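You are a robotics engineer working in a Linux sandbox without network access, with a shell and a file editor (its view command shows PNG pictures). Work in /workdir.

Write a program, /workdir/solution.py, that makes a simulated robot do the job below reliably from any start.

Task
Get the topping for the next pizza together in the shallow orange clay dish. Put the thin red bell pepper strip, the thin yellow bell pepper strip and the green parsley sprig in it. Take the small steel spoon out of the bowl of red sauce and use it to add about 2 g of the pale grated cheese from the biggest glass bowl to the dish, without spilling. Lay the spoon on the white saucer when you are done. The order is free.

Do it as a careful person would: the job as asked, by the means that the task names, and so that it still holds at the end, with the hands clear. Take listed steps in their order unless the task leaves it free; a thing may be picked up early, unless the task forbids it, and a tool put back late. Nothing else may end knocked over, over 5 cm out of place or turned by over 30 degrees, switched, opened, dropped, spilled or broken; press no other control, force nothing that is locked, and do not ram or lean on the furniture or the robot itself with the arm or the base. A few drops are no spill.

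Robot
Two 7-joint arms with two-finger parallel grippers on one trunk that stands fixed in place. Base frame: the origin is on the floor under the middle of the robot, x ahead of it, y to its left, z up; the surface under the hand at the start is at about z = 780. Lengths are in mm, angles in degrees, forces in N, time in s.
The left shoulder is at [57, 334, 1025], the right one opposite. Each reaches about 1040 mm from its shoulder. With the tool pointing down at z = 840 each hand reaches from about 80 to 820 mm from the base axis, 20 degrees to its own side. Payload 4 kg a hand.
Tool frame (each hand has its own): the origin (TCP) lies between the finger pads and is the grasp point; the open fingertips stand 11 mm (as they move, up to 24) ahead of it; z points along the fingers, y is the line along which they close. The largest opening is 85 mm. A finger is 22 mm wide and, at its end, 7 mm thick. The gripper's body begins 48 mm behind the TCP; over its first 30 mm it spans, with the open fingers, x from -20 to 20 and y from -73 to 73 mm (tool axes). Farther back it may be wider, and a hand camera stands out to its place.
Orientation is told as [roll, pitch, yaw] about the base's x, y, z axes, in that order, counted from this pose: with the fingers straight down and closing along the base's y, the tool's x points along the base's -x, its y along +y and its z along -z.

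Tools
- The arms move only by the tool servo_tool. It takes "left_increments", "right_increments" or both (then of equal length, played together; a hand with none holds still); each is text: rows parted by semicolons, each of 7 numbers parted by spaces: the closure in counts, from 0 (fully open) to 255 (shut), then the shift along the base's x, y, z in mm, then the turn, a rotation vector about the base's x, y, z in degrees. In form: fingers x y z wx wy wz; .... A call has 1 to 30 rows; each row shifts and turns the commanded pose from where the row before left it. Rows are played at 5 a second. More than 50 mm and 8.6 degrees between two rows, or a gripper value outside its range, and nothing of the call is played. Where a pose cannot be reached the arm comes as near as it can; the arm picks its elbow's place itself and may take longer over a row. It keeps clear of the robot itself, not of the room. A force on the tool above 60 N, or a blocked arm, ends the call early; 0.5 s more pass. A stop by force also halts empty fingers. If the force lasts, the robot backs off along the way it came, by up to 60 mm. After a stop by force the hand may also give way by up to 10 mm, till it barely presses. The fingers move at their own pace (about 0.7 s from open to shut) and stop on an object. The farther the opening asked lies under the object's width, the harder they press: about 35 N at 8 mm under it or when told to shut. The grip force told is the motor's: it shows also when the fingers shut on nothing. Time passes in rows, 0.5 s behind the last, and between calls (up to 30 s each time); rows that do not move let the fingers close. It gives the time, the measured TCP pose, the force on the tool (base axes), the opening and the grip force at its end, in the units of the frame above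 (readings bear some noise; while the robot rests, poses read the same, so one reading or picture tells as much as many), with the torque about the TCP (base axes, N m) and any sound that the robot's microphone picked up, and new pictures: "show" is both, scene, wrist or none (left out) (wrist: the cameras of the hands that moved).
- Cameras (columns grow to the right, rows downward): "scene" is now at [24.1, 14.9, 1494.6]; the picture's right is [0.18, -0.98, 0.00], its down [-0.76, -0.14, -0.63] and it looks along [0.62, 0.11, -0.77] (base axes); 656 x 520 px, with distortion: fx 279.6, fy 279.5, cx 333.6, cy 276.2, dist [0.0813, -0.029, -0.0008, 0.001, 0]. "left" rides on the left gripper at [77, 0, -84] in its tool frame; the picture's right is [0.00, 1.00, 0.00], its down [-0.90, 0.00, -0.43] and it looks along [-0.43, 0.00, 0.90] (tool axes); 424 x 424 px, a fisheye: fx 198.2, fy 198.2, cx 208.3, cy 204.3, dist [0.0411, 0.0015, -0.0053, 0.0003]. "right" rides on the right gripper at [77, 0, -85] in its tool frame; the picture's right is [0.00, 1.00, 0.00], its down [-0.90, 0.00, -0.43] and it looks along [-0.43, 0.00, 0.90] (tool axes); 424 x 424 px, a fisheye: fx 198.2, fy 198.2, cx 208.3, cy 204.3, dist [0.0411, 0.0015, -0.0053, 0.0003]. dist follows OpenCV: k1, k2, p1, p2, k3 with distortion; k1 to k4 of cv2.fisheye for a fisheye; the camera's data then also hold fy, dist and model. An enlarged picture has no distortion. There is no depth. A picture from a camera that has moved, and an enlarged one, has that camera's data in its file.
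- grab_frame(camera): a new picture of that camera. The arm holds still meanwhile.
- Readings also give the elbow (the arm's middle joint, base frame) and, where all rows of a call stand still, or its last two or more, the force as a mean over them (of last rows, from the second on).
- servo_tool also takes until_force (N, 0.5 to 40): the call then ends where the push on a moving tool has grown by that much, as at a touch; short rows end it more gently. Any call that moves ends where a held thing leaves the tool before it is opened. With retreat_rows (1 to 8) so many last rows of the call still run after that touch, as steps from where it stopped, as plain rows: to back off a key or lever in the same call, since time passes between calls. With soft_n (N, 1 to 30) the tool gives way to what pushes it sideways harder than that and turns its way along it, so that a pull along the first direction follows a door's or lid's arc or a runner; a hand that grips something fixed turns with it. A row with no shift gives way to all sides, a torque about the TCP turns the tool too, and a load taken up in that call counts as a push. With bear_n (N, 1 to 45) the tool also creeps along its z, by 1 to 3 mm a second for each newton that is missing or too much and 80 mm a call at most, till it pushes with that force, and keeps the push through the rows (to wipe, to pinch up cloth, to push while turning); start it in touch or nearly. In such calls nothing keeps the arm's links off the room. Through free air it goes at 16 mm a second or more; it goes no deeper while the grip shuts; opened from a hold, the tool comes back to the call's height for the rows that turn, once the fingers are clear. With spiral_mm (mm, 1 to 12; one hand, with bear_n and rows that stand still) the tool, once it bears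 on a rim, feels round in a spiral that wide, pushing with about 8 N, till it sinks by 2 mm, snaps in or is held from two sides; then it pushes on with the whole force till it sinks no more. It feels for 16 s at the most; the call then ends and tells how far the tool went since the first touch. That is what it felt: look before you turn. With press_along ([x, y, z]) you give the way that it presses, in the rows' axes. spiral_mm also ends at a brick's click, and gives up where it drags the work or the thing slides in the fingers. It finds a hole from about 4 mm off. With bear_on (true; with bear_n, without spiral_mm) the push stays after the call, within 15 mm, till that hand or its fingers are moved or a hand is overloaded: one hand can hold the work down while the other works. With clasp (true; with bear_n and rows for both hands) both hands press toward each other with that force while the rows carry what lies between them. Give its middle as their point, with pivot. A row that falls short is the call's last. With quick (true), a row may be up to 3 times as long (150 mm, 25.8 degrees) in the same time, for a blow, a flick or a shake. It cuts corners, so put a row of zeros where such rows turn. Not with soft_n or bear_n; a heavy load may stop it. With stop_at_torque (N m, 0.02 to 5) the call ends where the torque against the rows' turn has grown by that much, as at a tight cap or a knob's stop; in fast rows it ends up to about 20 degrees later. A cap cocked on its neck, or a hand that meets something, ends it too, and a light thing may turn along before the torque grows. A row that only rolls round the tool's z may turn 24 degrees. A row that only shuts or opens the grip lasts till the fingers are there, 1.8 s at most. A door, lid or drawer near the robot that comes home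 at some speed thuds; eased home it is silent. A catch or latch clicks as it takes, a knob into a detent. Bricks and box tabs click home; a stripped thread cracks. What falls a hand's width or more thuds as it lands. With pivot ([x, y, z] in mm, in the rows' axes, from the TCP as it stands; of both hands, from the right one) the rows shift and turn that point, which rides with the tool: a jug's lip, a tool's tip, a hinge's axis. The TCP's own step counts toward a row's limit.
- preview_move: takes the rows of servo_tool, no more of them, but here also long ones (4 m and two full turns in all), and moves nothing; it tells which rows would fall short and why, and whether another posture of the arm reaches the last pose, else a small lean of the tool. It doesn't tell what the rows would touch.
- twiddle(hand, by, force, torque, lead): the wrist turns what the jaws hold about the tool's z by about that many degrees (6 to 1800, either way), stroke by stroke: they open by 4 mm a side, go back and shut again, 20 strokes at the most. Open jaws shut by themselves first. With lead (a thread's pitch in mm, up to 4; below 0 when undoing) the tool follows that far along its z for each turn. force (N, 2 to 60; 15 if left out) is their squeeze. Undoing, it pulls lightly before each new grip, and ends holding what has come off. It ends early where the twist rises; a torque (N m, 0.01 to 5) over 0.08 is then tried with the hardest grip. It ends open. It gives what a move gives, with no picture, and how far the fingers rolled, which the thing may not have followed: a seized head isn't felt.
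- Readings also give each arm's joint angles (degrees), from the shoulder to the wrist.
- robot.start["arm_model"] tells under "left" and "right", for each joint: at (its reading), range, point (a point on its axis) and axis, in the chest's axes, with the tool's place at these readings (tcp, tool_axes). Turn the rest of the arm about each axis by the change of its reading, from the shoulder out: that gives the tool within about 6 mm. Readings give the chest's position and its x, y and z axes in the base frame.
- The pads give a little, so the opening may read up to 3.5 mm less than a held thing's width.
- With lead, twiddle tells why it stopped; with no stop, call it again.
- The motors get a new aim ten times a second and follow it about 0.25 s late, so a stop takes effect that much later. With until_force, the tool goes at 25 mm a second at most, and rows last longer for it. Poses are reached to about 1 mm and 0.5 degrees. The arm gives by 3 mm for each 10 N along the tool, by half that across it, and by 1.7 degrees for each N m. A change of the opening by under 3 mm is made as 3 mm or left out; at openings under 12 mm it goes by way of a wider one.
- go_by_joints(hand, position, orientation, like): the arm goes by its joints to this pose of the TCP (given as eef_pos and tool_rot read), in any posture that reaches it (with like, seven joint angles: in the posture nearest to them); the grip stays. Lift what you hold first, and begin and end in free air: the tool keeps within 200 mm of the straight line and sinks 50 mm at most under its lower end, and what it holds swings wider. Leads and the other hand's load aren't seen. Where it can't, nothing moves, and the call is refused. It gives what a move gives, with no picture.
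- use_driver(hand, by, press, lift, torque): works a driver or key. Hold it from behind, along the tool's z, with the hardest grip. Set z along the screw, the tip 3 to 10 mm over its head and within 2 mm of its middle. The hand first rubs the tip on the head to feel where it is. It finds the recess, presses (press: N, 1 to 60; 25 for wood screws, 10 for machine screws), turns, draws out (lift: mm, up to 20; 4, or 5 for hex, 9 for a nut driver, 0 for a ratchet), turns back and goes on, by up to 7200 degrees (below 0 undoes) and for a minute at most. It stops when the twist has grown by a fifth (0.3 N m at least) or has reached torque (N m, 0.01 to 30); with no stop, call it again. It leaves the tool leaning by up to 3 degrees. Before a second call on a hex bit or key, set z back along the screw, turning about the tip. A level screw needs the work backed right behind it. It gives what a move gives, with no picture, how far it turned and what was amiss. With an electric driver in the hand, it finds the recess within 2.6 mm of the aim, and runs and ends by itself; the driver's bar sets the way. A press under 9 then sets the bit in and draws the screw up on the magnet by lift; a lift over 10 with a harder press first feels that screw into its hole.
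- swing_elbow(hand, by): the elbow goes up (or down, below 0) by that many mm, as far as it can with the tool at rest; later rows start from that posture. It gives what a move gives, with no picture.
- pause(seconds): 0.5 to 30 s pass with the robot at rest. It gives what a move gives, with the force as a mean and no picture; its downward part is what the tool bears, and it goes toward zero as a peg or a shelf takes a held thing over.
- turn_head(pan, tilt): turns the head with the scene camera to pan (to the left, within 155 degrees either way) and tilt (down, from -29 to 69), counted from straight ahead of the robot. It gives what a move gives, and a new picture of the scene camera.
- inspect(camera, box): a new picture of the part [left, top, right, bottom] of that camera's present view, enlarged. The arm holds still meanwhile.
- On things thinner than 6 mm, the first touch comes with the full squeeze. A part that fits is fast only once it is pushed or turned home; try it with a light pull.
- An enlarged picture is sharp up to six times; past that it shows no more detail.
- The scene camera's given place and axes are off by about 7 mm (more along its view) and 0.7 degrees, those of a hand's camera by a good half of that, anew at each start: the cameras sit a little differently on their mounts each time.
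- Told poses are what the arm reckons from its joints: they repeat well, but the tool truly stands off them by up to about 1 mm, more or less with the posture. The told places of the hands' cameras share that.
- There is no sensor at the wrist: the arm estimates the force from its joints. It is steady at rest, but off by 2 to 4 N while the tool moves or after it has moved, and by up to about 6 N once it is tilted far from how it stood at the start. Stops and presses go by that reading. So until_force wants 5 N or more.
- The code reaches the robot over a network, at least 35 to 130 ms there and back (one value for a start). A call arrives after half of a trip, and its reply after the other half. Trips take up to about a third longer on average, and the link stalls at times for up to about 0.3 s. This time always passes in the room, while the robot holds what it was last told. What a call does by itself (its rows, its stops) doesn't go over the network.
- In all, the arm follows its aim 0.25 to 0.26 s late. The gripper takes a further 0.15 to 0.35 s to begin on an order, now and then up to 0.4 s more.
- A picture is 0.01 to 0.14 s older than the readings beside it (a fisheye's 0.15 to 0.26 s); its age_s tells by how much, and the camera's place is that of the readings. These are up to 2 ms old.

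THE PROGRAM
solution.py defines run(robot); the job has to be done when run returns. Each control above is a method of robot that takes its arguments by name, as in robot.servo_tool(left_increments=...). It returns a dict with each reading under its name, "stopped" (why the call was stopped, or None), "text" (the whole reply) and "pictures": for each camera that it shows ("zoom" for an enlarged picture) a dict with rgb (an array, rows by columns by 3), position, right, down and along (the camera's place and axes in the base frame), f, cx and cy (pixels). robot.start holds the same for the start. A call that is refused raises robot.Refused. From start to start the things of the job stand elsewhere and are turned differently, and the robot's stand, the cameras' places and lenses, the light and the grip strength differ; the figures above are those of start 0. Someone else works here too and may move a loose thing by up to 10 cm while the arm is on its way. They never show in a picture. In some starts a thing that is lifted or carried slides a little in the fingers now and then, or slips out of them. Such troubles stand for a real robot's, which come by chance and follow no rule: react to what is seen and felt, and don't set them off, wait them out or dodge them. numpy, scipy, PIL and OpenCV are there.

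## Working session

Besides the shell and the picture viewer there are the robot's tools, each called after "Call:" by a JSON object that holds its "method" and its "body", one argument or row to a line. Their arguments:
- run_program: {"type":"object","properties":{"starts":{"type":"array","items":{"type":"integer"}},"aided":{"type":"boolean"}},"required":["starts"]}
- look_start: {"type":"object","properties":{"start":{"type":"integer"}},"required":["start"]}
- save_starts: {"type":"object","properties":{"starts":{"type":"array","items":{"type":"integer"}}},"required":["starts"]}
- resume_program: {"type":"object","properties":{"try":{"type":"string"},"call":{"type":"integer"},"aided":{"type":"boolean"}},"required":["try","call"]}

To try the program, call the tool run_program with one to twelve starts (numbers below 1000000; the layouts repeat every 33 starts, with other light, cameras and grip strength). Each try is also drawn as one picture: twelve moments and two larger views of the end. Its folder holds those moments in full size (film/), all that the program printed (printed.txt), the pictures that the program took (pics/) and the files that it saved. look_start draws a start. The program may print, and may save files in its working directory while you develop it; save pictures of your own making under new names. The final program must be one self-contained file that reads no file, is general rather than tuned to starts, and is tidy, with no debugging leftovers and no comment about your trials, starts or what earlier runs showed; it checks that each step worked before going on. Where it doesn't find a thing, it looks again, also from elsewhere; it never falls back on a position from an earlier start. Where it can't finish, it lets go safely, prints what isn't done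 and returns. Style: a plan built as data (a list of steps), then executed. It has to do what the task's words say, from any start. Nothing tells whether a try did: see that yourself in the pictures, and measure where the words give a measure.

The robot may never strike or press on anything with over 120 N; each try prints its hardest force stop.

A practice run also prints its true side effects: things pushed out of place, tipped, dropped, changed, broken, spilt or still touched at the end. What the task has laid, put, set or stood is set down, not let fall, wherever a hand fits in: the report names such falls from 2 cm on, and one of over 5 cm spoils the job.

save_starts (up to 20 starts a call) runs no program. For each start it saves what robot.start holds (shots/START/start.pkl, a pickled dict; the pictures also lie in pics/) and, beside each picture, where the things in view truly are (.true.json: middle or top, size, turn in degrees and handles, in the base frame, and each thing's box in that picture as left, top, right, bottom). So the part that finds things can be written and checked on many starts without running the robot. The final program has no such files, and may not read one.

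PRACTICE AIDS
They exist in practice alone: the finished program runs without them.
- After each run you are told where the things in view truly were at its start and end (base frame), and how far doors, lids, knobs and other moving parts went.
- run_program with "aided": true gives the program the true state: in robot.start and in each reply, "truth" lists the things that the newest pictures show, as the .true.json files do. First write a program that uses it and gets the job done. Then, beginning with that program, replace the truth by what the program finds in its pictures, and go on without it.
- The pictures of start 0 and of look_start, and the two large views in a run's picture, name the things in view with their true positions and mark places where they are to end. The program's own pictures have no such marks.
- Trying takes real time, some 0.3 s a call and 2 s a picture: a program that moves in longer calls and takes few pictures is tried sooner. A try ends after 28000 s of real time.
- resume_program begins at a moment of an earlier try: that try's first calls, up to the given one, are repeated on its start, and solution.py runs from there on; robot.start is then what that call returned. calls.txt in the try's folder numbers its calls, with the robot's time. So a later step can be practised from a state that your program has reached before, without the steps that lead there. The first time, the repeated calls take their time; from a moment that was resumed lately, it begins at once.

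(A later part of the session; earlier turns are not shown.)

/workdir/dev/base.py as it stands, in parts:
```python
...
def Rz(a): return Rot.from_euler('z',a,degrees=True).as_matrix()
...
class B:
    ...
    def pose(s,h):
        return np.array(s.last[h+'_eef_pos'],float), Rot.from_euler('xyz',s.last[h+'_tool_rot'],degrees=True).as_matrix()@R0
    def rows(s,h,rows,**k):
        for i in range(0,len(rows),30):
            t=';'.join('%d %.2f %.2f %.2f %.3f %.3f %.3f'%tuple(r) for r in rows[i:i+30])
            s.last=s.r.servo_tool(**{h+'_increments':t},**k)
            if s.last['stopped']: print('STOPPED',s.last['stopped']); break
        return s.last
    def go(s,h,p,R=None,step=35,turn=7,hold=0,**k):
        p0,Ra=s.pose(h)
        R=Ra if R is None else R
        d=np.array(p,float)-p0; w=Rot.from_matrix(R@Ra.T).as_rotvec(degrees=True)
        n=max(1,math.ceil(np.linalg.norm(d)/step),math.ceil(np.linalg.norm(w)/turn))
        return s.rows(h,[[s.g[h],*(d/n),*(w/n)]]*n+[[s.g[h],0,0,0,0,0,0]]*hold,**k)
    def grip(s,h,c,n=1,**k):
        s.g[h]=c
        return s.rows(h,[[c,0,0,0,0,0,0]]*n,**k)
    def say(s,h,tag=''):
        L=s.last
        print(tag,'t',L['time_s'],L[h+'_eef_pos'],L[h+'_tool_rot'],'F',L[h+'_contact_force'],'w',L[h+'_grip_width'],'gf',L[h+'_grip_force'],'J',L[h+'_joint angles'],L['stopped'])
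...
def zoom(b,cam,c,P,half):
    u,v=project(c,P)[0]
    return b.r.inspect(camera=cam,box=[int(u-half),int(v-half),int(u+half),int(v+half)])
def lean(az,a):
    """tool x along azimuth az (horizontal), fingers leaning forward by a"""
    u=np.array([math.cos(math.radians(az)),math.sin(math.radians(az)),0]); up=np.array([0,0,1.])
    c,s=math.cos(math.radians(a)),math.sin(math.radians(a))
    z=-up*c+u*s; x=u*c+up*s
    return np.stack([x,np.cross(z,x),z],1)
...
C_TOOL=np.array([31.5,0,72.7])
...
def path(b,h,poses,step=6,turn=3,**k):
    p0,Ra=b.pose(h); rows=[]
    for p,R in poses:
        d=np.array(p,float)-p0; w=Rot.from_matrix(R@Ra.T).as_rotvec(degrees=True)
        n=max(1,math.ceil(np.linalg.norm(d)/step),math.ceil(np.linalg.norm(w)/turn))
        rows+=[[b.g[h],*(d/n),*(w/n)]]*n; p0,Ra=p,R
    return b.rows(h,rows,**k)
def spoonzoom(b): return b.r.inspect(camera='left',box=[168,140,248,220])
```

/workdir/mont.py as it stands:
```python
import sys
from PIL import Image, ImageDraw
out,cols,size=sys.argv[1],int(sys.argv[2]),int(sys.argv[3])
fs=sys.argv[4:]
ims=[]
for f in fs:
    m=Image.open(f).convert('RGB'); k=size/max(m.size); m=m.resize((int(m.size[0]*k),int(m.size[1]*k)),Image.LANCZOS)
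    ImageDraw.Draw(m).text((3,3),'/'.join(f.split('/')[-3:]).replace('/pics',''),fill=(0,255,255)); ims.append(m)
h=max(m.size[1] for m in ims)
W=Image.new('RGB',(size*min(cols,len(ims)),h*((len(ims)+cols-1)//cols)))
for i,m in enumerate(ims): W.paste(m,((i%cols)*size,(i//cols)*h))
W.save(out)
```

```bash
cd /workdir; for i in 3 4 5 6; do echo "=== e$i"; cat dev/e$i.py; done; cat last.sh; cat summ.py; python3 summ.py
```

```text
=== e3
def run(robot):
    b=B(robot); b.g['left']=255
    p,R=b.pose('left')
    b.go('left',[480,-200,1000],R); b.say('left')
    P=np.array([400,100,1150.]); d=P-[24,15,1495]; d/=np.linalg.norm(d)
    R=lean(-78,45)
    w=np.cross(R[:,1],-d); R=Rot.from_rotvec(w/np.linalg.norm(w)*math.acos(R[:,1]@-d)).as_matrix()@R
    r=b.go('left',P,R,show='both'); b.say('left')
    t=b.truth('small spoon',r)[0]; print(t)
    zoom(b,'scene',r['pictures']['scene'],t['centre'],45)
    zoom(b,'left',r['pictures']['left'],t['centre'],60)
    b.go('right',[500,-100,950],lean(90,0)); b.say('right')
    r=b.go('right',[511,-40,860],lean(90,75),show='wrist'); b.say('right')
    zoom(b,'right',r['pictures']['right'],[511,73,810],70)
    r=b.go('right',[511,-40,1000],lean(90,75)); b.say('right')
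    r=b.go('right',[511,60,870],lean(90,25),show='wrist'); b.say('right')
    zoom(b,'right',r['pictures']['right'],[511,73,810],90)
    zoom(b,'right',r['pictures']['right'],[511,73,810],35)
=== e4
def run(robot):
    b=B(robot); b.g['left']=255
    p,R=b.pose('left'); az=-54; c=[511,73]; d=[590,-140]
    b.go('left',p+[0,0,40],R)
    b.go('left',*spoon_pose(c,az,-18,880,50)); b.say('left')
    for w in [(-15,815,50),(-8,806,42),(5,803,32),(18,804,24),(24,810,16),(25,820,8),(25,835,0),(20,870,0)]:
        r=path(b,'left',[spoon_pose(c,az,*w)]); b.say('left',w); spoonzoom(b)
    print(r['text']); r=robot.grab_frame(camera='left'); print(r['truth'])
    path(b,'left',[spoon_pose(d,az,0,870,0)],step=12); spoonzoom(b)
    path(b,'left',[spoon_pose(d,az,0,815,0)],step=12)
    for t in (20,40,55,70):
        r=path(b,'left',[spoon_pose(d,az,0,815,t)]); b.say('left',t); spoonzoom(b)
    r=path(b,'left',[spoon_pose(d,az,-50,850,30)],step=20,turn=7,show='both'); print(r['truth'])
    zoom(b,'left',r['pictures']['left'],[590,-140,785],50)
=== e5
def run(robot):
    b=B(robot); b.g['left']=255
    az=-54; d=[440,-130]
    d=[640,130]
    path(b,'left',[spoon_pose(d,az,0,870,0)],step=12); spoonzoom(b)
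    path(b,'left',[spoon_pose(d,az,0,810,0)],step=12)
    for k,t in enumerate((40,55,70,85)):
        r=path(b,'left',[spoon_pose(d,az,-8*k,810,t)]); b.say('left',t); spoonzoom(b)
    r=path(b,'left',[spoon_pose(d,az,-50,820,30)],step=20,turn=7,show='both')
    zoom(b,'left',r['pictures']['left'],[635,135,782],40)
    r=path(b,'left',[spoon_pose(d,az,-30,800,20)],step=20,turn=7,show='wrist')
    zoom(b,'left',r['pictures']['left'],[635,135,782],40)
=== e6
def run(robot):
    b=B(robot); b.g['left']=255
    az=-54; d=[640,130]
    path(b,'left',[spoon_pose(d,az,-20,840,60)],step=20,turn=7); spoonzoom(b)
    u=lean(az,0)[:,0]
    for amp in (3,6,12,20):
        rows=[]
        for i in range(3): rows+=[[255,0,0,-amp,0,0,0],[255,0,0,amp,0,0,0]]
        b.rows('left',rows); spoonzoom(b)
    F=[]
    for i in range(240):
        r=robot.pause(seconds=0.5); F.append(r['right_contact_force']+r['right_ft_torque']+r['left_contact_force'])
    F=np.array(F)
    print(F.std(0).round(3))
    for k in range(6): print(F[k*40:k*40+40].mean(0).round(4))
    print(r['text'])
#!/bin/bash
# montage of the pictures of the newest run
d=$(ls -d runs/* | sort | tail -1); echo $d
python3 mont.py /tmp/m.png ${1:-4} ${2:-480} $(ls $d/pics/*.png | grep -v /000_ | grep -E "${3:-.}" | tail -${4:-16})
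import json,glob,pickle,numpy as np
for s in range(20):
    T={}
    for c in ['scene','left','right']:
        for t in json.load(open(f'shots/{s}/pics/000_{c}.true.json'))['things']:
            if 'centre' in t: T[(t['name'],tuple(t['centre']))]=t
    st=pickle.load(open(f'shots/{s}/start.pkl','rb'))
    print('==',s,st['left_eef_pos'],st['right_eef_pos'],st.get('chest position'),st.get('head pan, tilt'))
    for (n,c),t in sorted(T.items()):
        if n in('bell pepper strip','clay dish','parsley sprig','small spoon','grated cheese bowl','saucer','pizza sauce bowl'):
            print('  ',n,[int(x) for x in c],[int(x) for x in t['size']],t['yaw'],t['tilt'],t['foot_top_z'])
== 0 [413.4, 201.1, 1080.1] [500.6, -213.3, 1038.4] [-0.0, 0.0, 1024.9] [10.5, 50.7]
   bell pepper strip [384, 206, 782] [32, 6, 5] -28.0 0 [780.0, 785.0]
   bell pepper strip [486, -59, 782] [23, 6, 5] 100.0 0 [780.0, 785.0]
   clay dish [590, -140, 793] [168, 164, 26] -90.0 0 [780.0, 806.0]
   grated cheese bowl [511, 73, 807] [111, 108, 53] -55.0 0 [780.0, 833.0]
   parsley sprig [398, -5, 784] [16, 18, 8] -61.0 0 [780.0, 788.0]
   pizza sauce bowl [530, -340, 799] [86, 84, 38] 90.0 0 [780.0, 818.0]
   saucer [506, 334, 788] [140, 136, 17] 150.0 0 [780.0, 797.0]
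   small spoon [518, -324, 806] [96, 24, 12] 126.0 24 [781.0, 831.0]
== 1 [442.7, 124.2, 1037.9] [418.2, -192.4, 1106.6] [-0.2, -0.0, 1024.6] [-3.4, 51.7]
   bell pepper strip [427, 167, 782] [32, 6, 5] -54.0 0 [780.0, 785.0]
   clay dish [590, -90, 793] [168, 164, 26] -90.0 0 [780.0, 806.0]
   grated cheese bowl [543, 85, 807] [111, 108, 53] 29.0 0 [780.0, 833.0]
   parsley sprig [376, -378, 784] [16, 18, 8] 85.0 0 [780.0, 788.0]
   pizza sauce bowl [530, -290, 799] [86, 84, 38] 90.0 0 [780.0, 818.0]
   saucer [593, 351, 788] [140, 136, 17] -158.0 0 [780.0, 797.0]
   small spoon [518, -274, 806] [96, 24, 12] 126.0 24 [781.0, 831.0]
== 2 [421.4, 184.0, 1103.7] [463.6, -283.3, 1078.6] [0.1, 0.1, 1024.7] [-2.8, 57.1]
   bell pepper strip [368, -265, 782] [23, 6, 5] 72.0 0 [780.0, 785.0]
   bell pepper strip [546, 175, 782] [32, 6, 5] -69.0 0 [780.0, 785.0]
   clay dish [576, -133, 793] [168, 164, 26] 1.0 0 [780.0, 806.0]
   grated cheese bowl [604, 85, 807] [111, 108, 53] -84.0 0 [780.0, 833.0]
   parsley sprig [390, -73, 784] [16, 18, 8] 133.0 0 [780.0, 788.0]
   pizza sauce bowl [530, -340, 799] [86, 84, 38] 90.0 0 [780.0, 818.0]
   saucer [548, 376, 788] [140, 136, 17] 111.0 0 [780.0, 797.0]
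   small spoon [518, -324, 806] [96, 24, 12] 126.0 24 [781.0, 831.0]
== 3 [374.3, 27.2, 1044.4] [458.3, -293.0, 1080.3] [-0.2, 0.1, 1024.8] [-12.0, 55.7]
   bell pepper strip [384, -79, 782] [32, 6, 5] -46.0 0 [780.0, 785.0]
   bell pepper strip [390, -300, 782] [23, 6, 5] -91.0 0 [780.0, 785.0]
   clay dish [540, -140, 793] [168, 164, 26] -90.0 0 [780.0, 806.0]
   grated cheese bowl [462, 107, 807] [111, 108, 53] -136.0 0 [780.0, 833.0]
   parsley sprig [409, -398, 784] [16, 18, 8] 177.0 0 [780.0, 788.0]
   pizza sauce bowl [480, -340, 799] [86, 84, 38] 90.0 0 [780.0, 818.0]
   saucer [502, 292, 788] [140, 136, 17] -155.0 0 [780.0, 797.0]
   small spoon [468, -324, 806] [96, 24, 12] 126.0 24 [781.0, 831.0]
== 4 [441.5, 127.7, 1071.3] [522.9, -379.5, 1038.5] [-0.0, -0.3, 1024.9] [-0.5, 47.4]
   bell pepper strip [440, -44, 782] [23, 6, 5] 68.0 0 [780.0, 785.0]
   clay dish [640, -140, 793] [168, 164, 26] -90.0 0 [780.0, 806.0]
   grated cheese bowl [579, 46, 807] [111, 108, 53] -93.0 0 [780.0, 833.0]
   parsley sprig [513, -439, 784] [16, 18, 8] 106.0 0 [780.0, 788.0]
   pizza sauce bowl [580, -340, 799] [86, 84, 38] 90.0 0 [780.0, 818.0]
   saucer [535, 317, 788] [140, 136, 17] -4.0 0 [780.0, 797.0]
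   small spoon [568, -324, 806] [96, 24, 12] 126.0 24 [781.0, 831.0]
== 5 [441.9, 128.1, 1100.6] [479.4, -256.2, 1061.1] [-0.1, -0.2, 1024.8] [10.7, 62.4]
   bell pepper strip [363, -85, 782] [23, 6, 5] 178.0 0 [780.0, 785.0]
   clay dish [528, -110, 793] [168, 164, 26] -91.0 0 [780.0, 806.0]
   grated cheese bowl [546, 86, 807] [111, 108, 53] 39.0 0 [780.0, 833.0]
   parsley sprig [320, -266, 784] [16, 18, 8] -150.0 0 [780.0, 788.0]
   pizza sauce bowl [480, -290, 799] [86, 84, 38] 90.0 0 [780.0, 818.0]
   saucer [408, 289, 788] [140, 136, 17] 77.0 0 [780.0, 797.0]
   small spoon [468, -274, 806] [96, 24, 12] 126.0 24 [781.0, 831.0]
== 6 [451.0, 88.3, 1057.4] [494.3, -227.4, 1044.5] [0.1, -0.0, 1024.8] [-11.8, 55.4]
   bell pepper strip [399, 124, 782] [23, 6, 5] -156.0 0 [780.0, 785.0]
   bell pepper strip [412, 222, 782] [32, 6, 5] 74.0 0 [780.0, 785.0]
   clay dish [473, -159, 793] [168, 164, 26] 18.0 0 [780.0, 806.0]
   grated cheese bowl [593, 35, 807] [111, 108, 53] 43.0 0 [780.0, 833.0]
   parsley sprig [379, -381, 784] [16, 18, 8] 146.0 0 [780.0, 788.0]
   pizza sauce bowl [530, -340, 799] [86, 84, 38] 90.0 0 [780.0, 818.0]
   saucer [570, 236, 788] [140, 136, 17] 135.0 0 [780.0, 797.0]
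   small spoon [518, -324, 806] [96, 24, 12] 126.0 24 [781.0, 831.0]
== 7 [430.3, 162.0, 1066.1] [414.2, -199.7, 1111.8] [-0.1, -0.1, 1024.8] [-2.9, 55.9]
   clay dish [640, -40, 793] [168, 164, 26] -90.0 0 [780.0, 806.0]
   grated cheese bowl [667, 147, 807] [111, 108, 53] -51.0 0 [780.0, 833.0]
   pizza sauce bowl [580, -240, 799] [86, 84, 38] 90.0 0 [780.0, 818.0]
   saucer [473, 367, 788] [140, 136, 17] 12.0 0 [780.0, 797.0]
   small spoon [568, -224, 806] [96, 24, 12] 126.0 24 [781.0, 831.0]
== 8 [438.8, 136.9, 1049.9] [479.4, -255.2, 1038.6] [-0.1, -0.0, 1024.7] [-5.1, 65.7]
   bell pepper strip [462, 123, 782] [32, 6, 5] -152.0 0 [780.0, 785.0]
   clay dish [496, -144, 793] [168, 164, 26] 6.0 0 [780.0, 806.0]
   grated cheese bowl [575, 112, 807] [111, 108, 53] -38.0 0 [780.0, 833.0]
   parsley sprig [363, -53, 784] [16, 18, 8] 71.0 0 [780.0, 788.0]
   pizza sauce bowl [530, -340, 799] [86, 84, 38] 90.0 0 [780.0, 818.0]
   saucer [532, 389, 788] [140, 136, 17] 142.0 0 [780.0, 797.0]
   small spoon [518, -324, 806] [96, 24, 12] 126.0 24 [781.0, 831.0]
== 9 [465.1, 280.6, 1036.4] [444.2, -117.6, 1036.4] [0.2, -0.0, 1024.9] [5.8, 61.1]
   bell pepper strip [416, 318, 782] [32, 6, 5] 20.0 0 [780.0, 785.0]
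   clay dish [640, -40, 793] [168, 164, 26] -90.0 0 [780.0, 806.0]
   grated cheese bowl [607, 231, 807] [111, 108, 53] -141.0 0 [780.0, 833.0]
   parsley sprig [632, 78, 784] [16, 18, 8] 127.0 0 [780.0, 788.0]
   pizza sauce bowl [580, -240, 799] [86, 84, 38] 90.0 0 [780.0, 818.0]
   saucer [543, 392, 788] [140, 136, 17] 3.0 0 [780.0, 797.0]
   small spoon [568, -224, 806] [96, 24, 12] 126.0 24 [781.0, 831.0]
== 10 [426.3, 171.0, 1112.4] [479.5, -257.1, 1065.6] [0.0, 0.1, 1024.7] [4.3, 55.4]
   clay dish [629, -159, 793] [168, 164, 26] 176.0 0 [780.0, 806.0]
   grated cheese bowl [506, 66, 807] [111, 108, 53] -157.0 0 [780.0, 833.0]
   parsley sprig [450, -321, 784] [16, 18, 8] 11.0 0 [780.0, 788.0]
   pizza sauce bowl [580, -340, 799] [86, 84, 38] 90.0 0 [780.0, 818.0]
   saucer [567, 344, 788] [140, 136, 17] 161.0 0 [780.0, 797.0]
   small spoon [568, -324, 806] [96, 24, 12] 126.0 24 [781.0, 831.0]
== 11 [414.7, 198.6, 1108.9] [518.2, -163.7, 1020.3] [0.0, 0.1, 1024.8] [14.2, 58.6]
   bell pepper strip [386, -37, 782] [23, 6, 5] 123.0 0 [780.0, 785.0]
   bell pepper strip [460, 29, 782] [32, 6, 5] -139.0 0 [780.0, 785.0]
   clay dish [590, -40, 793] [168, 164, 26] -90.0 0 [780.0, 806.0]
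   grated cheese bowl [480, 265, 807] [111, 108, 53] 93.0 0 [780.0, 833.0]
   parsley sprig [574, 102, 784] [16, 18, 8] -30.0 0 [780.0, 788.0]
   pizza sauce bowl [530, -240, 799] [86, 84, 38] 90.0 0 [780.0, 818.0]
   small spoon [518, -224, 806] [96, 24, 12] 126.0 24 [781.0, 831.0]
== 12 [446.5, 110.5, 1075.3] [469.1, -274.6, 1069.5] [0.0, -0.0, 1024.6] [8.5, 62.9]
   bell pepper strip [326, 74, 782] [32, 6, 5] 74.0 0 [780.0, 785.0]
   bell pepper strip [382, -232, 782] [23, 6, 5] -168.0 0 [780.0, 785.0]
   clay dish [540, -140, 793] [168, 164, 26] -90.0 0 [780.0, 806.0]
   grated cheese bowl [473, 71, 807] [111, 108, 53] -44.0 0 [780.0, 833.0]
   parsley sprig [426, -238, 784] [16, 18, 8] 19.0 0 [780.0, 788.0]
   pizza sauce bowl [480, -340, 799] [86, 84, 38] 90.0 0 [780.0, 818.0]
   saucer [389, 375, 788] [140, 136, 17] 77.0 0 [780.0, 797.0]
   small spoon [468, -324, 806] [96, 24, 12] 126.0 24 [781.0, 831.0]
== 13 [445.2, 112.4, 1102.6] [457.7, -292.4, 1044.2] [0.0, -0.1, 1024.7] [-6.4, 54.8]
   bell pepper strip [384, -130, 782] [23, 6, 5] 83.0 0 [780.0, 785.0]
   bell pepper strip [524, 216, 782] [32, 6, 5] -12.0 0 [780.0, 785.0]
   clay dish [590, -140, 793] [168, 164, 26] -90.0 0 [780.0, 806.0]
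   grated cheese bowl [534, 35, 807] [111, 108, 53] -165.0 0 [780.0, 833.0]
   parsley sprig [455, -315, 784] [16, 18, 8] 36.0 0 [780.0, 788.0]
   pizza sauce bowl [530, -340, 799] [86, 84, 38] 90.0 0 [780.0, 818.0]
   saucer [493, 382, 788] [140, 136, 17] 64.0 0 [780.0, 797.0]
   small spoon [518, -324, 806] [96, 24, 12] 126.0 24 [781.0, 831.0]
== 14 [376.0, 16.1, 1025.0] [435.7, -324.8, 1111.7] [0.1, -0.0, 1025.0] [-4.6, 49.4]
   bell pepper strip [335, -212, 782] [32, 6, 5] -165.0 0 [780.0, 785.0]
   bell pepper strip [336, -281, 782] [23, 6, 5] -55.0 0 [780.0, 785.0]
   clay dish [540, -140, 793] [168, 164, 26] -90.0 0 [780.0, 806.0]
   grated cheese bowl [569, 111, 807] [111, 108, 53] 53.0 0 [780.0, 833.0]
   parsley sprig [401, -358, 784] [16, 18, 8] 156.0 0 [780.0, 788.0]
   pizza sauce bowl [480, -340, 799] [86, 84, 38] 90.0 0 [780.0, 818.0]
   saucer [471, 350, 788] [140, 136, 17] 168.0 0 [780.0, 797.0]
   small spoon [468, -324, 806] [96, 24, 12] 126.0 24 [781.0, 831.0]
== 15 [428.9, 165.4, 1077.5] [468.1, -276.0, 1035.3] [-0.2, -0.2, 1024.8] [1.2, 49.4]
   bell pepper strip [313, -7, 782] [32, 6, 5] 171.0 0 [780.0, 785.0]
   bell pepper strip [430, 6, 782] [23, 6, 5] -152.0 0 [780.0, 785.0]
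   clay dish [565, -72, 793] [168, 164, 26] -73.0 0 [780.0, 806.0]
   grated cheese bowl [463, 151, 807] [111, 108, 53] 107.0 0 [780.0, 833.0]
   parsley sprig [367, -334, 784] [16, 18, 8] 128.0 0 [780.0, 788.0]
   pizza sauce bowl [480, -340, 799] [86, 84, 38] 90.0 0 [780.0, 818.0]
   saucer [413, 329, 788] [140, 136, 17] 127.0 0 [780.0, 797.0]
   small spoon [468, -324, 806] [96, 24, 12] 126.0 24 [781.0, 831.0]
== 16 [408.8, 209.9, 1102.5] [493.9, -227.6, 1062.3] [-0.1, 0.0, 1024.9] [0.8, 53.4]
   bell pepper strip [481, -5, 782] [32, 6, 5] -152.0 0 [780.0, 785.0]
   clay dish [640, -90, 793] [168, 164, 26] -90.0 0 [780.0, 806.0]
   grated cheese bowl [652, 172, 807] [111, 108, 53] -107.0 0 [780.0, 833.0]
   parsley sprig [425, -125, 784] [16, 18, 8] -60.0 0 [780.0, 788.0]
   pizza sauce bowl [580, -290, 799] [86, 84, 38] 90.0 0 [780.0, 818.0]
   saucer [543, 355, 788] [140, 136, 17] 67.0 0 [780.0, 797.0]
   small spoon [568, -274, 806] [96, 24, 12] 126.0 24 [781.0, 831.0]
== 17 [453.0, 300.4, 1072.2] [439.5, -135.1, 1080.8] [0.0, -0.1, 1024.9] [11.2, 49.2]
   bell pepper strip [435, -1, 782] [32, 6, 5] -16.0 0 [780.0, 785.0]
   clay dish [590, -40, 793] [168, 164, 26] -90.0 0 [780.0, 806.0]
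   grated cheese bowl [593, 189, 807] [111, 108, 53] -19.0 0 [780.0, 833.0]
   parsley sprig [565, 75, 784] [16, 18, 8] 47.0 0 [780.0, 788.0]
   pizza sauce bowl [530, -240, 799] [86, 84, 38] 90.0 0 [780.0, 818.0]
   saucer [560, 354, 788] [140, 136, 17] 95.0 0 [780.0, 797.0]
   small spoon [518, -224, 806] [96, 24, 12] 126.0 24 [781.0, 831.0]
== 18 [443.3, 119.6, 1121.3] [414.1, -199.3, 1115.9] [-0.2, -0.2, 1024.8] [5.2, 53.7]
   bell pepper strip [373, 222, 782] [32, 6, 5] -170.0 0 [780.0, 785.0]
   bell pepper strip [485, -191, 782] [23, 6, 5] 68.0 0 [780.0, 785.0]
   clay dish [590, -90, 793] [168, 164, 26] -90.0 0 [780.0, 806.0]
   grated cheese bowl [526, 85, 807] [111, 108, 53] 4.0 0 [780.0, 833.0]
   parsley sprig [618, -257, 784] [16, 18, 8] -38.0 0 [780.0, 788.0]
   pizza sauce bowl [530, -290, 799] [86, 84, 38] 90.0 0 [780.0, 818.0]
   saucer [589, 356, 788] [140, 136, 17] 82.0 0 [780.0, 797.0]
   small spoon [518, -274, 806] [96, 24, 12] 126.0 24 [781.0, 831.0]
== 19 [434.8, 148.8, 1064.9] [460.6, -289.1, 1097.7] [-0.1, 0.1, 1024.7] [3.2, 51.9]
   bell pepper strip [388, -58, 782] [32, 6, 5] -102.0 0 [780.0, 785.0]
   bell pepper strip [403, 36, 782] [23, 6, 5] -154.0 0 [780.0, 785.0]
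   clay dish [590, -90, 793] [168, 164, 26] -90.0 0 [780.0, 806.0]
   grated cheese bowl [616, 153, 807] [111, 108, 53] -98.0 0 [780.0, 833.0]
   parsley sprig [398, -382, 784] [16, 18, 8] 1.0 0 [780.0, 788.0]
   pizza sauce bowl [530, -290, 799] [86, 84, 38] 90.0 0 [780.0, 818.0]
   saucer [475, 416, 788] [140, 136, 17] -133.0 0 [780.0, 797.0]
   small spoon [518, -274, 806] [96, 24, 12] 126.0 24 [781.0, 831.0]
```

View /workdir/start0/pics/000_scene.png

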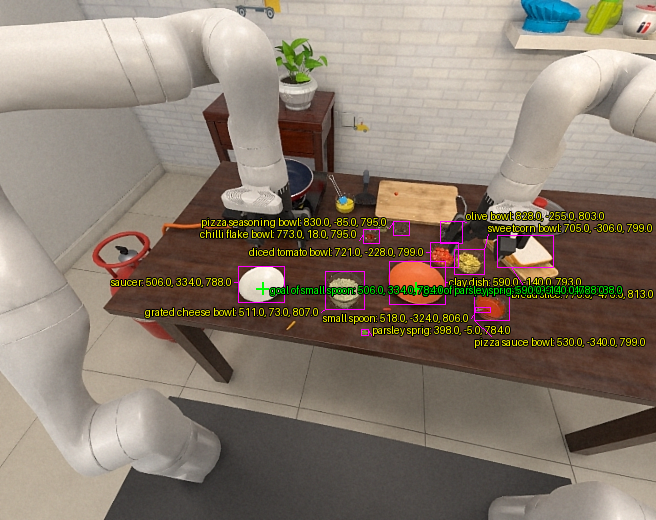

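```bash
cd /workdir; cat runs/004_start0/calls.txt | cut -c1-150; cat runs/006_start0/calls.txt | cut -c1-120 | tail -40; cat dev/e2.py; python3 -c "
import json
for t in json.load(open('shots/0/pics/000_scene.true.json'))['things']: print(t)
"
```

```text
1 3.3 s servo_tool
2 5.5 s servo_tool
3 7.9 s servo_tool
4 10.5 s servo_tool
5 12.8 s servo_tool
6 14.0 s servo_tool
7 14.1 s inspect
8 15.6 s servo_tool
9 17.0 s servo_tool
10 17.1 s inspect
11 18.5 s servo_tool
12 18.6 s inspect
13 20.4 s servo_tool
14 22.0 s servo_tool
15 22.1 s inspect
7 14.1 s inspect
8 15.6 s servo_tool
9 17.0 s servo_tool
10 17.1 s inspect
11 18.5 s servo_tool
12 18.6 s inspect
13 20.4 s servo_tool
14 22.0 s servo_tool
15 23.1 s servo_tool
16 26.2 s servo_tool
17 29.0 s servo_tool
18 29.1 s inspect
19 30.3 s servo_tool
20 30.4 s inspect
21 31.8 s servo_tool
22 31.9 s inspect
23 33.1 s servo_tool
24 33.2 s inspect
25 34.4 s servo_tool
26 34.5 s inspect
27 35.7 s servo_tool
28 35.8 s inspect
29 37.0 s servo_tool
30 37.1 s inspect
31 38.9 s servo_tool
32 39.0 s inspect
33 39.1 s grab_frame
34 43.5 s servo_tool
35 43.6 s inspect
36 45.2 s servo_tool
37 47.2 s servo_tool
38 47.3 s inspect
39 49.3 s servo_tool
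40 49.5 s inspect
41 51.3 s servo_tool
42 51.4 s inspect
43 52.9 s servo_tool
44 53.0 s inspect
45 55.5 s servo_tool
46 55.7 s inspect
def run(robot):
    b=B(robot)
    az=-54; u=lean(az,0)[:,0]
    R=lean(az,30)
    end=np.array([493.6,-289.1,830.7])
    tip=end+16*u+[0,0,-10.7]; tcp=tip-24*R[:,2]
    b.go('right',[420,-520,1050],R0); b.say('right')
    b.g['left']=170
    b.go('left',[450,0,1020],R0); b.say('left')
    for k in range(1,3):
        b.go('left',[450,0,1020],Rz(63*k)@R0); b.say('left')
    b.go('left',tcp-90*R[:,2]+[0,0,40],R); b.say('left')
    r=b.go('left',tcp-50*R[:,2],R,show='both'); b.say('left')
    zoom(b,'left',r['pictures']['left'],end,70)
    r=b.go('left',tcp-20*R[:,2],R,step=10); b.say('left')
    r=b.go('left',tcp,R,step=5,until_force=8,show='wrist'); b.say('left'); print(tcp)
    zoom(b,'left',r['pictures']['left'],end,70)
    r=b.grip('left',255,show='wrist'); b.say('left')
    zoom(b,'left',r['pictures']['left'],end,70)
    r=b.go('left',tcp+[0,0,25],R,step=5,show='wrist'); b.say('left')
    r=b.go('left',tcp+[0,0,70],R,step=10,show='both'); b.say('left')
    zoom(b,'left',r['pictures']['left'],end+[0,0,50]+50*u,70)
    print(b.truth('small spoon',r))
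{'name': 'bell pepper strip', 'centre': [384.0, 206.0, 782.0], 'size': [32.0, 6.0, 5.0], 'yaw': -28.0, 'tilt': 0, 'foot_top_z': [780.0, 785.0]}
{'name': 'clay dish', 'centre': [590.0, -140.0, 793.0], 'size': [168.0, 164.0, 26.0], 'yaw': -90.0, 'tilt': 0, 'foot_top_z': [780.0, 806.0], 'box': [389, 261, 445, 304]}
{'name': 'bell pepper strip', 'centre': [486.0, -59.0, 782.0], 'size': [23.0, 6.0, 5.0], 'yaw': 100.0, 'tilt': 0, 'foot_top_z': [780.0, 785.0]}
{'name': 'parsley sprig', 'centre': [398.0, -5.0, 784.0], 'size': [16.0, 18.0, 8.0], 'yaw': -61.0, 'tilt': 0, 'foot_top_z': [780.0, 788.0], 'box': [361, 329, 368, 335]}
{'name': 'small spoon', 'centre': [518.0, -324.0, 806.0], 'size': [96.0, 24.0, 12.0], 'yaw': 126.0, 'tilt': 24, 'foot_top_z': [781.0, 831.0], 'box': [475, 307, 490, 312]}
{'name': 'grated cheese bowl', 'centre': [511.0, 73.0, 807.0], 'size': [111.0, 108.0, 53.0], 'yaw': -55.0, 'tilt': 0, 'foot_top_z': [780.0, 833.0], 'box': [325, 271, 364, 309]}
{'name': 'saucer', 'top': [506.0, 334.0, 784.0], 'size': [69.0, 69.0], 'yaw': 150.0}
{'name': 'pizza sauce bowl', 'centre': [530.0, -340.0, 799.0], 'size': [86.0, 84.0, 38.0], 'yaw': 90.0, 'tilt': 0, 'foot_top_z': [780.0, 818.0], 'box': [474, 292, 509, 320]}
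{'name': 'diced tomato bowl', 'centre': [721.0, -228.0, 799.0], 'size': [78.0, 77.0, 38.0], 'yaw': -90.0, 'tilt': 0, 'foot_top_z': [780.0, 818.0], 'box': [430, 242, 458, 267]}
{'name': 'sweetcorn bowl', 'centre': [705.0, -306.0, 799.0], 'size': [78.0, 77.0, 38.0], 'yaw': -90.0, 'tilt': 0, 'foot_top_z': [780.0, 818.0], 'box': [454, 249, 484, 274]}
{'name': 'saucer', 'centre': [506.0, 334.0, 788.0], 'size': [140.0, 136.0, 17.0], 'yaw': 150.0, 'tilt': 0, 'foot_top_z': [780.0, 797.0], 'box': [238, 266, 284, 302]}
{'name': 'olive bowl', 'centre': [828.0, -255.0, 803.0], 'size': [68.0, 66.0, 46.0], 'yaw': -90.0, 'tilt': 0, 'foot_top_z': [780.0, 826.0], 'box': [440, 221, 462, 243]}
{'name': 'pizza seasoning bowl', 'centre': [830.0, -85.0, 795.0], 'size': [57.0, 56.0, 30.0], 'yaw': -90.0, 'tilt': 0, 'foot_top_z': [780.0, 810.0], 'box': [393, 221, 409, 235]}
{'name': 'chilli flake bowl', 'centre': [773.0, 18.0, 795.0], 'size': [57.0, 56.0, 30.0], 'yaw': -90.0, 'tilt': 0, 'foot_top_z': [780.0, 810.0], 'box': [363, 229, 379, 243]}
{'name': 'bread slice', 'centre': [776.0, -476.0, 813.0], 'corners': [[853.0, -501.0, 813.0], [810.0, -402.0, 815.0], [701.0, -453.0, 814.0], [742.0, -548.0, 812.0]], 'top_z': 821.0, 'box': [497, 235, 553, 267]}
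```

```bash
cd /workdir; cat > dev/e13.py <<'EOF'
def rollpose(c,az,z,t,phi):
    R=lean(az,54-t)@Rz(phi)
    return np.array([c[0],c[1],z])-R@C_TOOL,R
def run(robot):
    b=B(robot); b.g['left']=255
    az=-75; d=[590,-140]; c=[511,73]
    path(b,'left',[rollpose(d,az,870,0,0)],step=12); spoonzoom(b)
    path(b,'left',[rollpose(d,az,815,8,0)],step=12); b.say('left')
    prev=0
    for phi in (30,60,80,100,120,150,170):
        r=path(b,'left',[rollpose(d,az,815,8,p) for p in np.arange(prev+5,phi+1,5)],step=12,turn=6,show='scene' if phi==170 else 'none'); b.say('left',phi); spoonzoom(b); prev=phi
    zoom(b,'scene',r['pictures']['scene'],[590,-140,800],60)
    r=path(b,'left',[rollpose(d,az,840,8,p) for p in np.arange(160,-1,-10)],step=12,turn=8,show='wrist'); b.say('left')
    r=path(b,'left',[rollpose([590,-100],az,830,40,0)],step=20,turn=7,show='wrist')
    zoom(b,'left',r['pictures']['left'],[590,-140,785],50)
    s=[506,334]
    u=lean(az,0)[:2,0]
    path(b,'left',[rollpose([590,-100],az,880,10,0),rollpose(s+22*u,az,880,10,0),rollpose(s+22*u,az,800,4,0)],step=30,turn=7); b.say('left')
    r=path(b,'left',[rollpose(s+22*u,az,780,4,0)],step=1.5,until_force=5,show='both'); b.say('left','touch')
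    zoom(b,'scene',r['pictures']['scene'],[506,334,790],45)
    b.rows('left',[[255,0,0,1.5,0,0,0]]); b.say('left')
    r=b.grip('left',190,2,show='both'); b.say('left')
    zoom(b,'scene',r['pictures']['scene'],[506,334,790],45)
    p,R=b.pose('left')
    b.go('left',p-40*R[:,2],R,step=10); r=b.go('left',p+[0,0,120],R,show='both')
    zoom(b,'left',r['pictures']['left'],[506,334,790],80)
EOF
cat dev/base.py dev/e13.py > solution.py
```

```text
(no output)
```

Call:
{"method": "resume_program", "body": {
  "try": "006_start0",
  "call": 33
}}

```text
start 0: the program ran to its end; ended at 80 s after 31 calls; force stops 0; side effects: none; picture: runs/016_start0/film.png
truly, at the start (base frame, mm): bell pepper strip middle [384.0, 206.0, 782.0], turned -28.0 degrees; clay dish middle [590.0, -140.0, 793.0], turned -90.0 degrees; bell pepper strip middle [486.0, -59.0, 782.0], turned 100.0 degrees; parsley sprig middle [398.0, -5.0, 784.0], turned -61.0 degrees; small spoon middle [518.0, -324.0, 806.0], turned 126.0 degrees; grated cheese bowl middle [511.0, 73.0, 807.0], turned -55.0 degrees; saucer top [506.0, 334.0, 784.0], turned 150.0 degrees; pizza sauce bowl middle [530.0, -340.0, 799.0], turned 90.0 degrees; diced tomato bowl middle [721.0, -228.0, 799.0], turned -90.0 degrees; sweetcorn bowl middle [705.0, -306.0, 799.0], turned -90.0 degrees; saucer middle [506.0, 334.0, 788.0], turned 150.0 degrees; olive bowl middle [828.0, -255.0, 803.0], turned -90.0 degrees; pizza seasoning bowl middle [830.0, -85.0, 795.0], turned -90.0 degrees; chilli flake bowl middle [773.0, 18.0, 795.0], turned -90.0 degrees; bread slice middle [776.0, -476.0, 813.0]
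truly, at the end (base frame, mm): bell pepper strip middle [384.0, 206.0, 782.0], turned -28.0 degrees; clay dish middle [590.0, -140.0, 793.0], turned -90.0 degrees; parsley sprig middle [398.0, -5.0, 784.0], turned -61.0 degrees; small spoon middle [505.0, 341.0, 790.0], turned 106.0 degrees; grated cheese bowl middle [511.0, 73.0, 807.0], turned -55.0 degrees; saucer top [506.0, 334.0, 784.0], turned 150.0 degrees; saucer middle [506.0, 334.0, 788.0], turned 150.0 degrees; pizza sauce bowl middle [530.0, -340.0, 799.0], turned 90.0 degrees; pan support middle [853.0, 366.0, 883.0], turned -90.0 degrees; frying pan middle [914.0, 426.0, 929.0], turned 46.0 degrees; gas stove middle [873.0, 382.0, 833.0], turned -90.0 degrees; bread slice middle [776.0, -476.0, 813.0]; sweetcorn bowl middle [705.0, -306.0, 799.0], turned -90.0 degrees
 t 45.0 [569.9, -68.0, 842.6] [-0.5, 46.1, 104.9] F [0.1, -0.6, 2.7] w 6.4 gf 34.0 J [-9.7, 62.8, -56.9, 97.1, 49.5, 11.6, 15.3] None
30 t 46.8 [587.7, -67.3, 845.4] [-27.1, 38.6, 65.5] F [-1.3, 0.0, 2.5] w 6.4 gf 34.6 J [-12.7, 69.5, -66.5, 92.8, 61.5, 21.4, 39.1] None
60 t 48.7 [599.7, -72.0, 854.0] [-41.7, 20.7, 36.8] F [-1.7, 0.2, 1.4] w 6.4 gf 33.3 J [-13.2, 73.3, -73.2, 89.9, 67.9, 28.4, 66.7] None
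80 t 50.2 [605.4, -77.9, 862.1] [-45.5, 7.2, 22.2] F [1.1, 0.0, 0.1] w 6.4 gf 33.7 J [-13.1, 76.1, -78.0, 88.1, 71.7, 33.0, 84.9] None
100 t 51.7 [607.4, -85.2, 869.4] [-45.7, -7.0, 7.7] F [-0.6, 1.4, 0.9] w 6.4 gf 34.3 J [-12.4, 77.9, -81.5, 86.4, 73.2, 36.4, 105.3] None
120 t 53.2 [605.6, -92.2, 876.2] [-41.8, -20.8, -6.5] F [-0.9, 0.9, 1.0] w 6.4 gf 34.4 J [-11.5, 78.0, -83.0, 86.3, 75.7, 38.2, 122.1] None
150 t 55.1 [596.5, -103.6, 885.5] [-27.5, -39.0, -35.5] F [1.2, 0.0, 1.9] w 6.4 gf 34.1 J [-10.7, 79.2, -86.2, 87.1, 79.6, 40.4, 149.4] None
170 t 56.6 [587.5, -109.3, 888.4] [-10.4, -44.9, -60.5] F [-0.2, 0.0, 2.1] w 6.4 gf 33.9 J [-10.0, 79.5, -87.7, 88.0, 82.1, 42.3, 165.9] None
 t 65.1 [570.2, -68.5, 868.4] [0.0, 46.0, 104.7] F [0.3, 1.0, 1.2] w 6.4 gf 34.3 J [-11.1, 61.8, -60.5, 95.8, 45.7, 16.0, 18.7] None
 t 72.1 [493.2, 386.7, 821.9] [-0.3, 50.2, 104.7] F [-0.1, 0.1, 1.6] w 6.4 gf 34.3 J [-76.9, 86.9, -83.0, 100.7, 41.8, 56.0, 69.3] None
STOPPED stopped in row 10 (left hand): the force on the tool changed by as much as was asked; the commanded pose now lies on the row's line, as far along as the tool got
touch t 74.7 [491.7, 385.6, 811.9] [0.1, 50.3, 105.1] F [-0.9, 0.1, 3.8] w 6.4 gf 34.0 J [-76.9, 87.7, -82.0, 100.9, 42.3, 55.3, 69.7] stopped in row 10 (left hand): the force on the tool changed by as much as was asked; the commanded pose now lies on the row's line, as far along as the tool got
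 t 75.7 [492.0, 385.4, 813.0] [0.0, 50.3, 105.1] F [-0.8, 0.7, 1.8] w 6.4 gf 34.0 J [-76.9, 87.5, -82.0, 100.9, 42.3, 55.3, 69.6] None
 t 77.0 [492.0, 385.1, 813.3] [0.0, 50.0, 105.1] F [0.3, 0.7, 1.1] w 22.0 gf 0.2 J [-76.8, 87.2, -82.0, 101.1, 42.4, 55.1, 69.3] None
```

```bash
cd /workdir; ls runs/016_start0/pics; ./last.sh 5 380 zoom 20
```

```text
043_left.json
043_left.png
046_zoom.json
046_zoom.png
049_zoom.json
049_zoom.png
052_zoom.json
052_zoom.png
054_zoom.json
054_zoom.png
056_zoom.json
056_zoom.png
058_zoom.json
058_zoom.png
061_zoom.json
061_zoom.png
062_scene.json
062_scene.png
063_zoom.json
063_zoom.png
064_zoom.json
064_zoom.png
065_left.json
065_left.png
067_left.json
067_left.png
068_left.json
068_left.png
069_zoom.json
069_zoom.png
072_left.json
072_left.png
072_scene.json
072_scene.png
073_zoom.json
073_zoom.png
075_left.json
075_left.png
075_scene.json
075_scene.png
076_zoom.json
076_zoom.png
078_left.json
078_left.png
078_scene.json
078_scene.png
079_zoom.json
079_zoom.png
runs/016_start0
```

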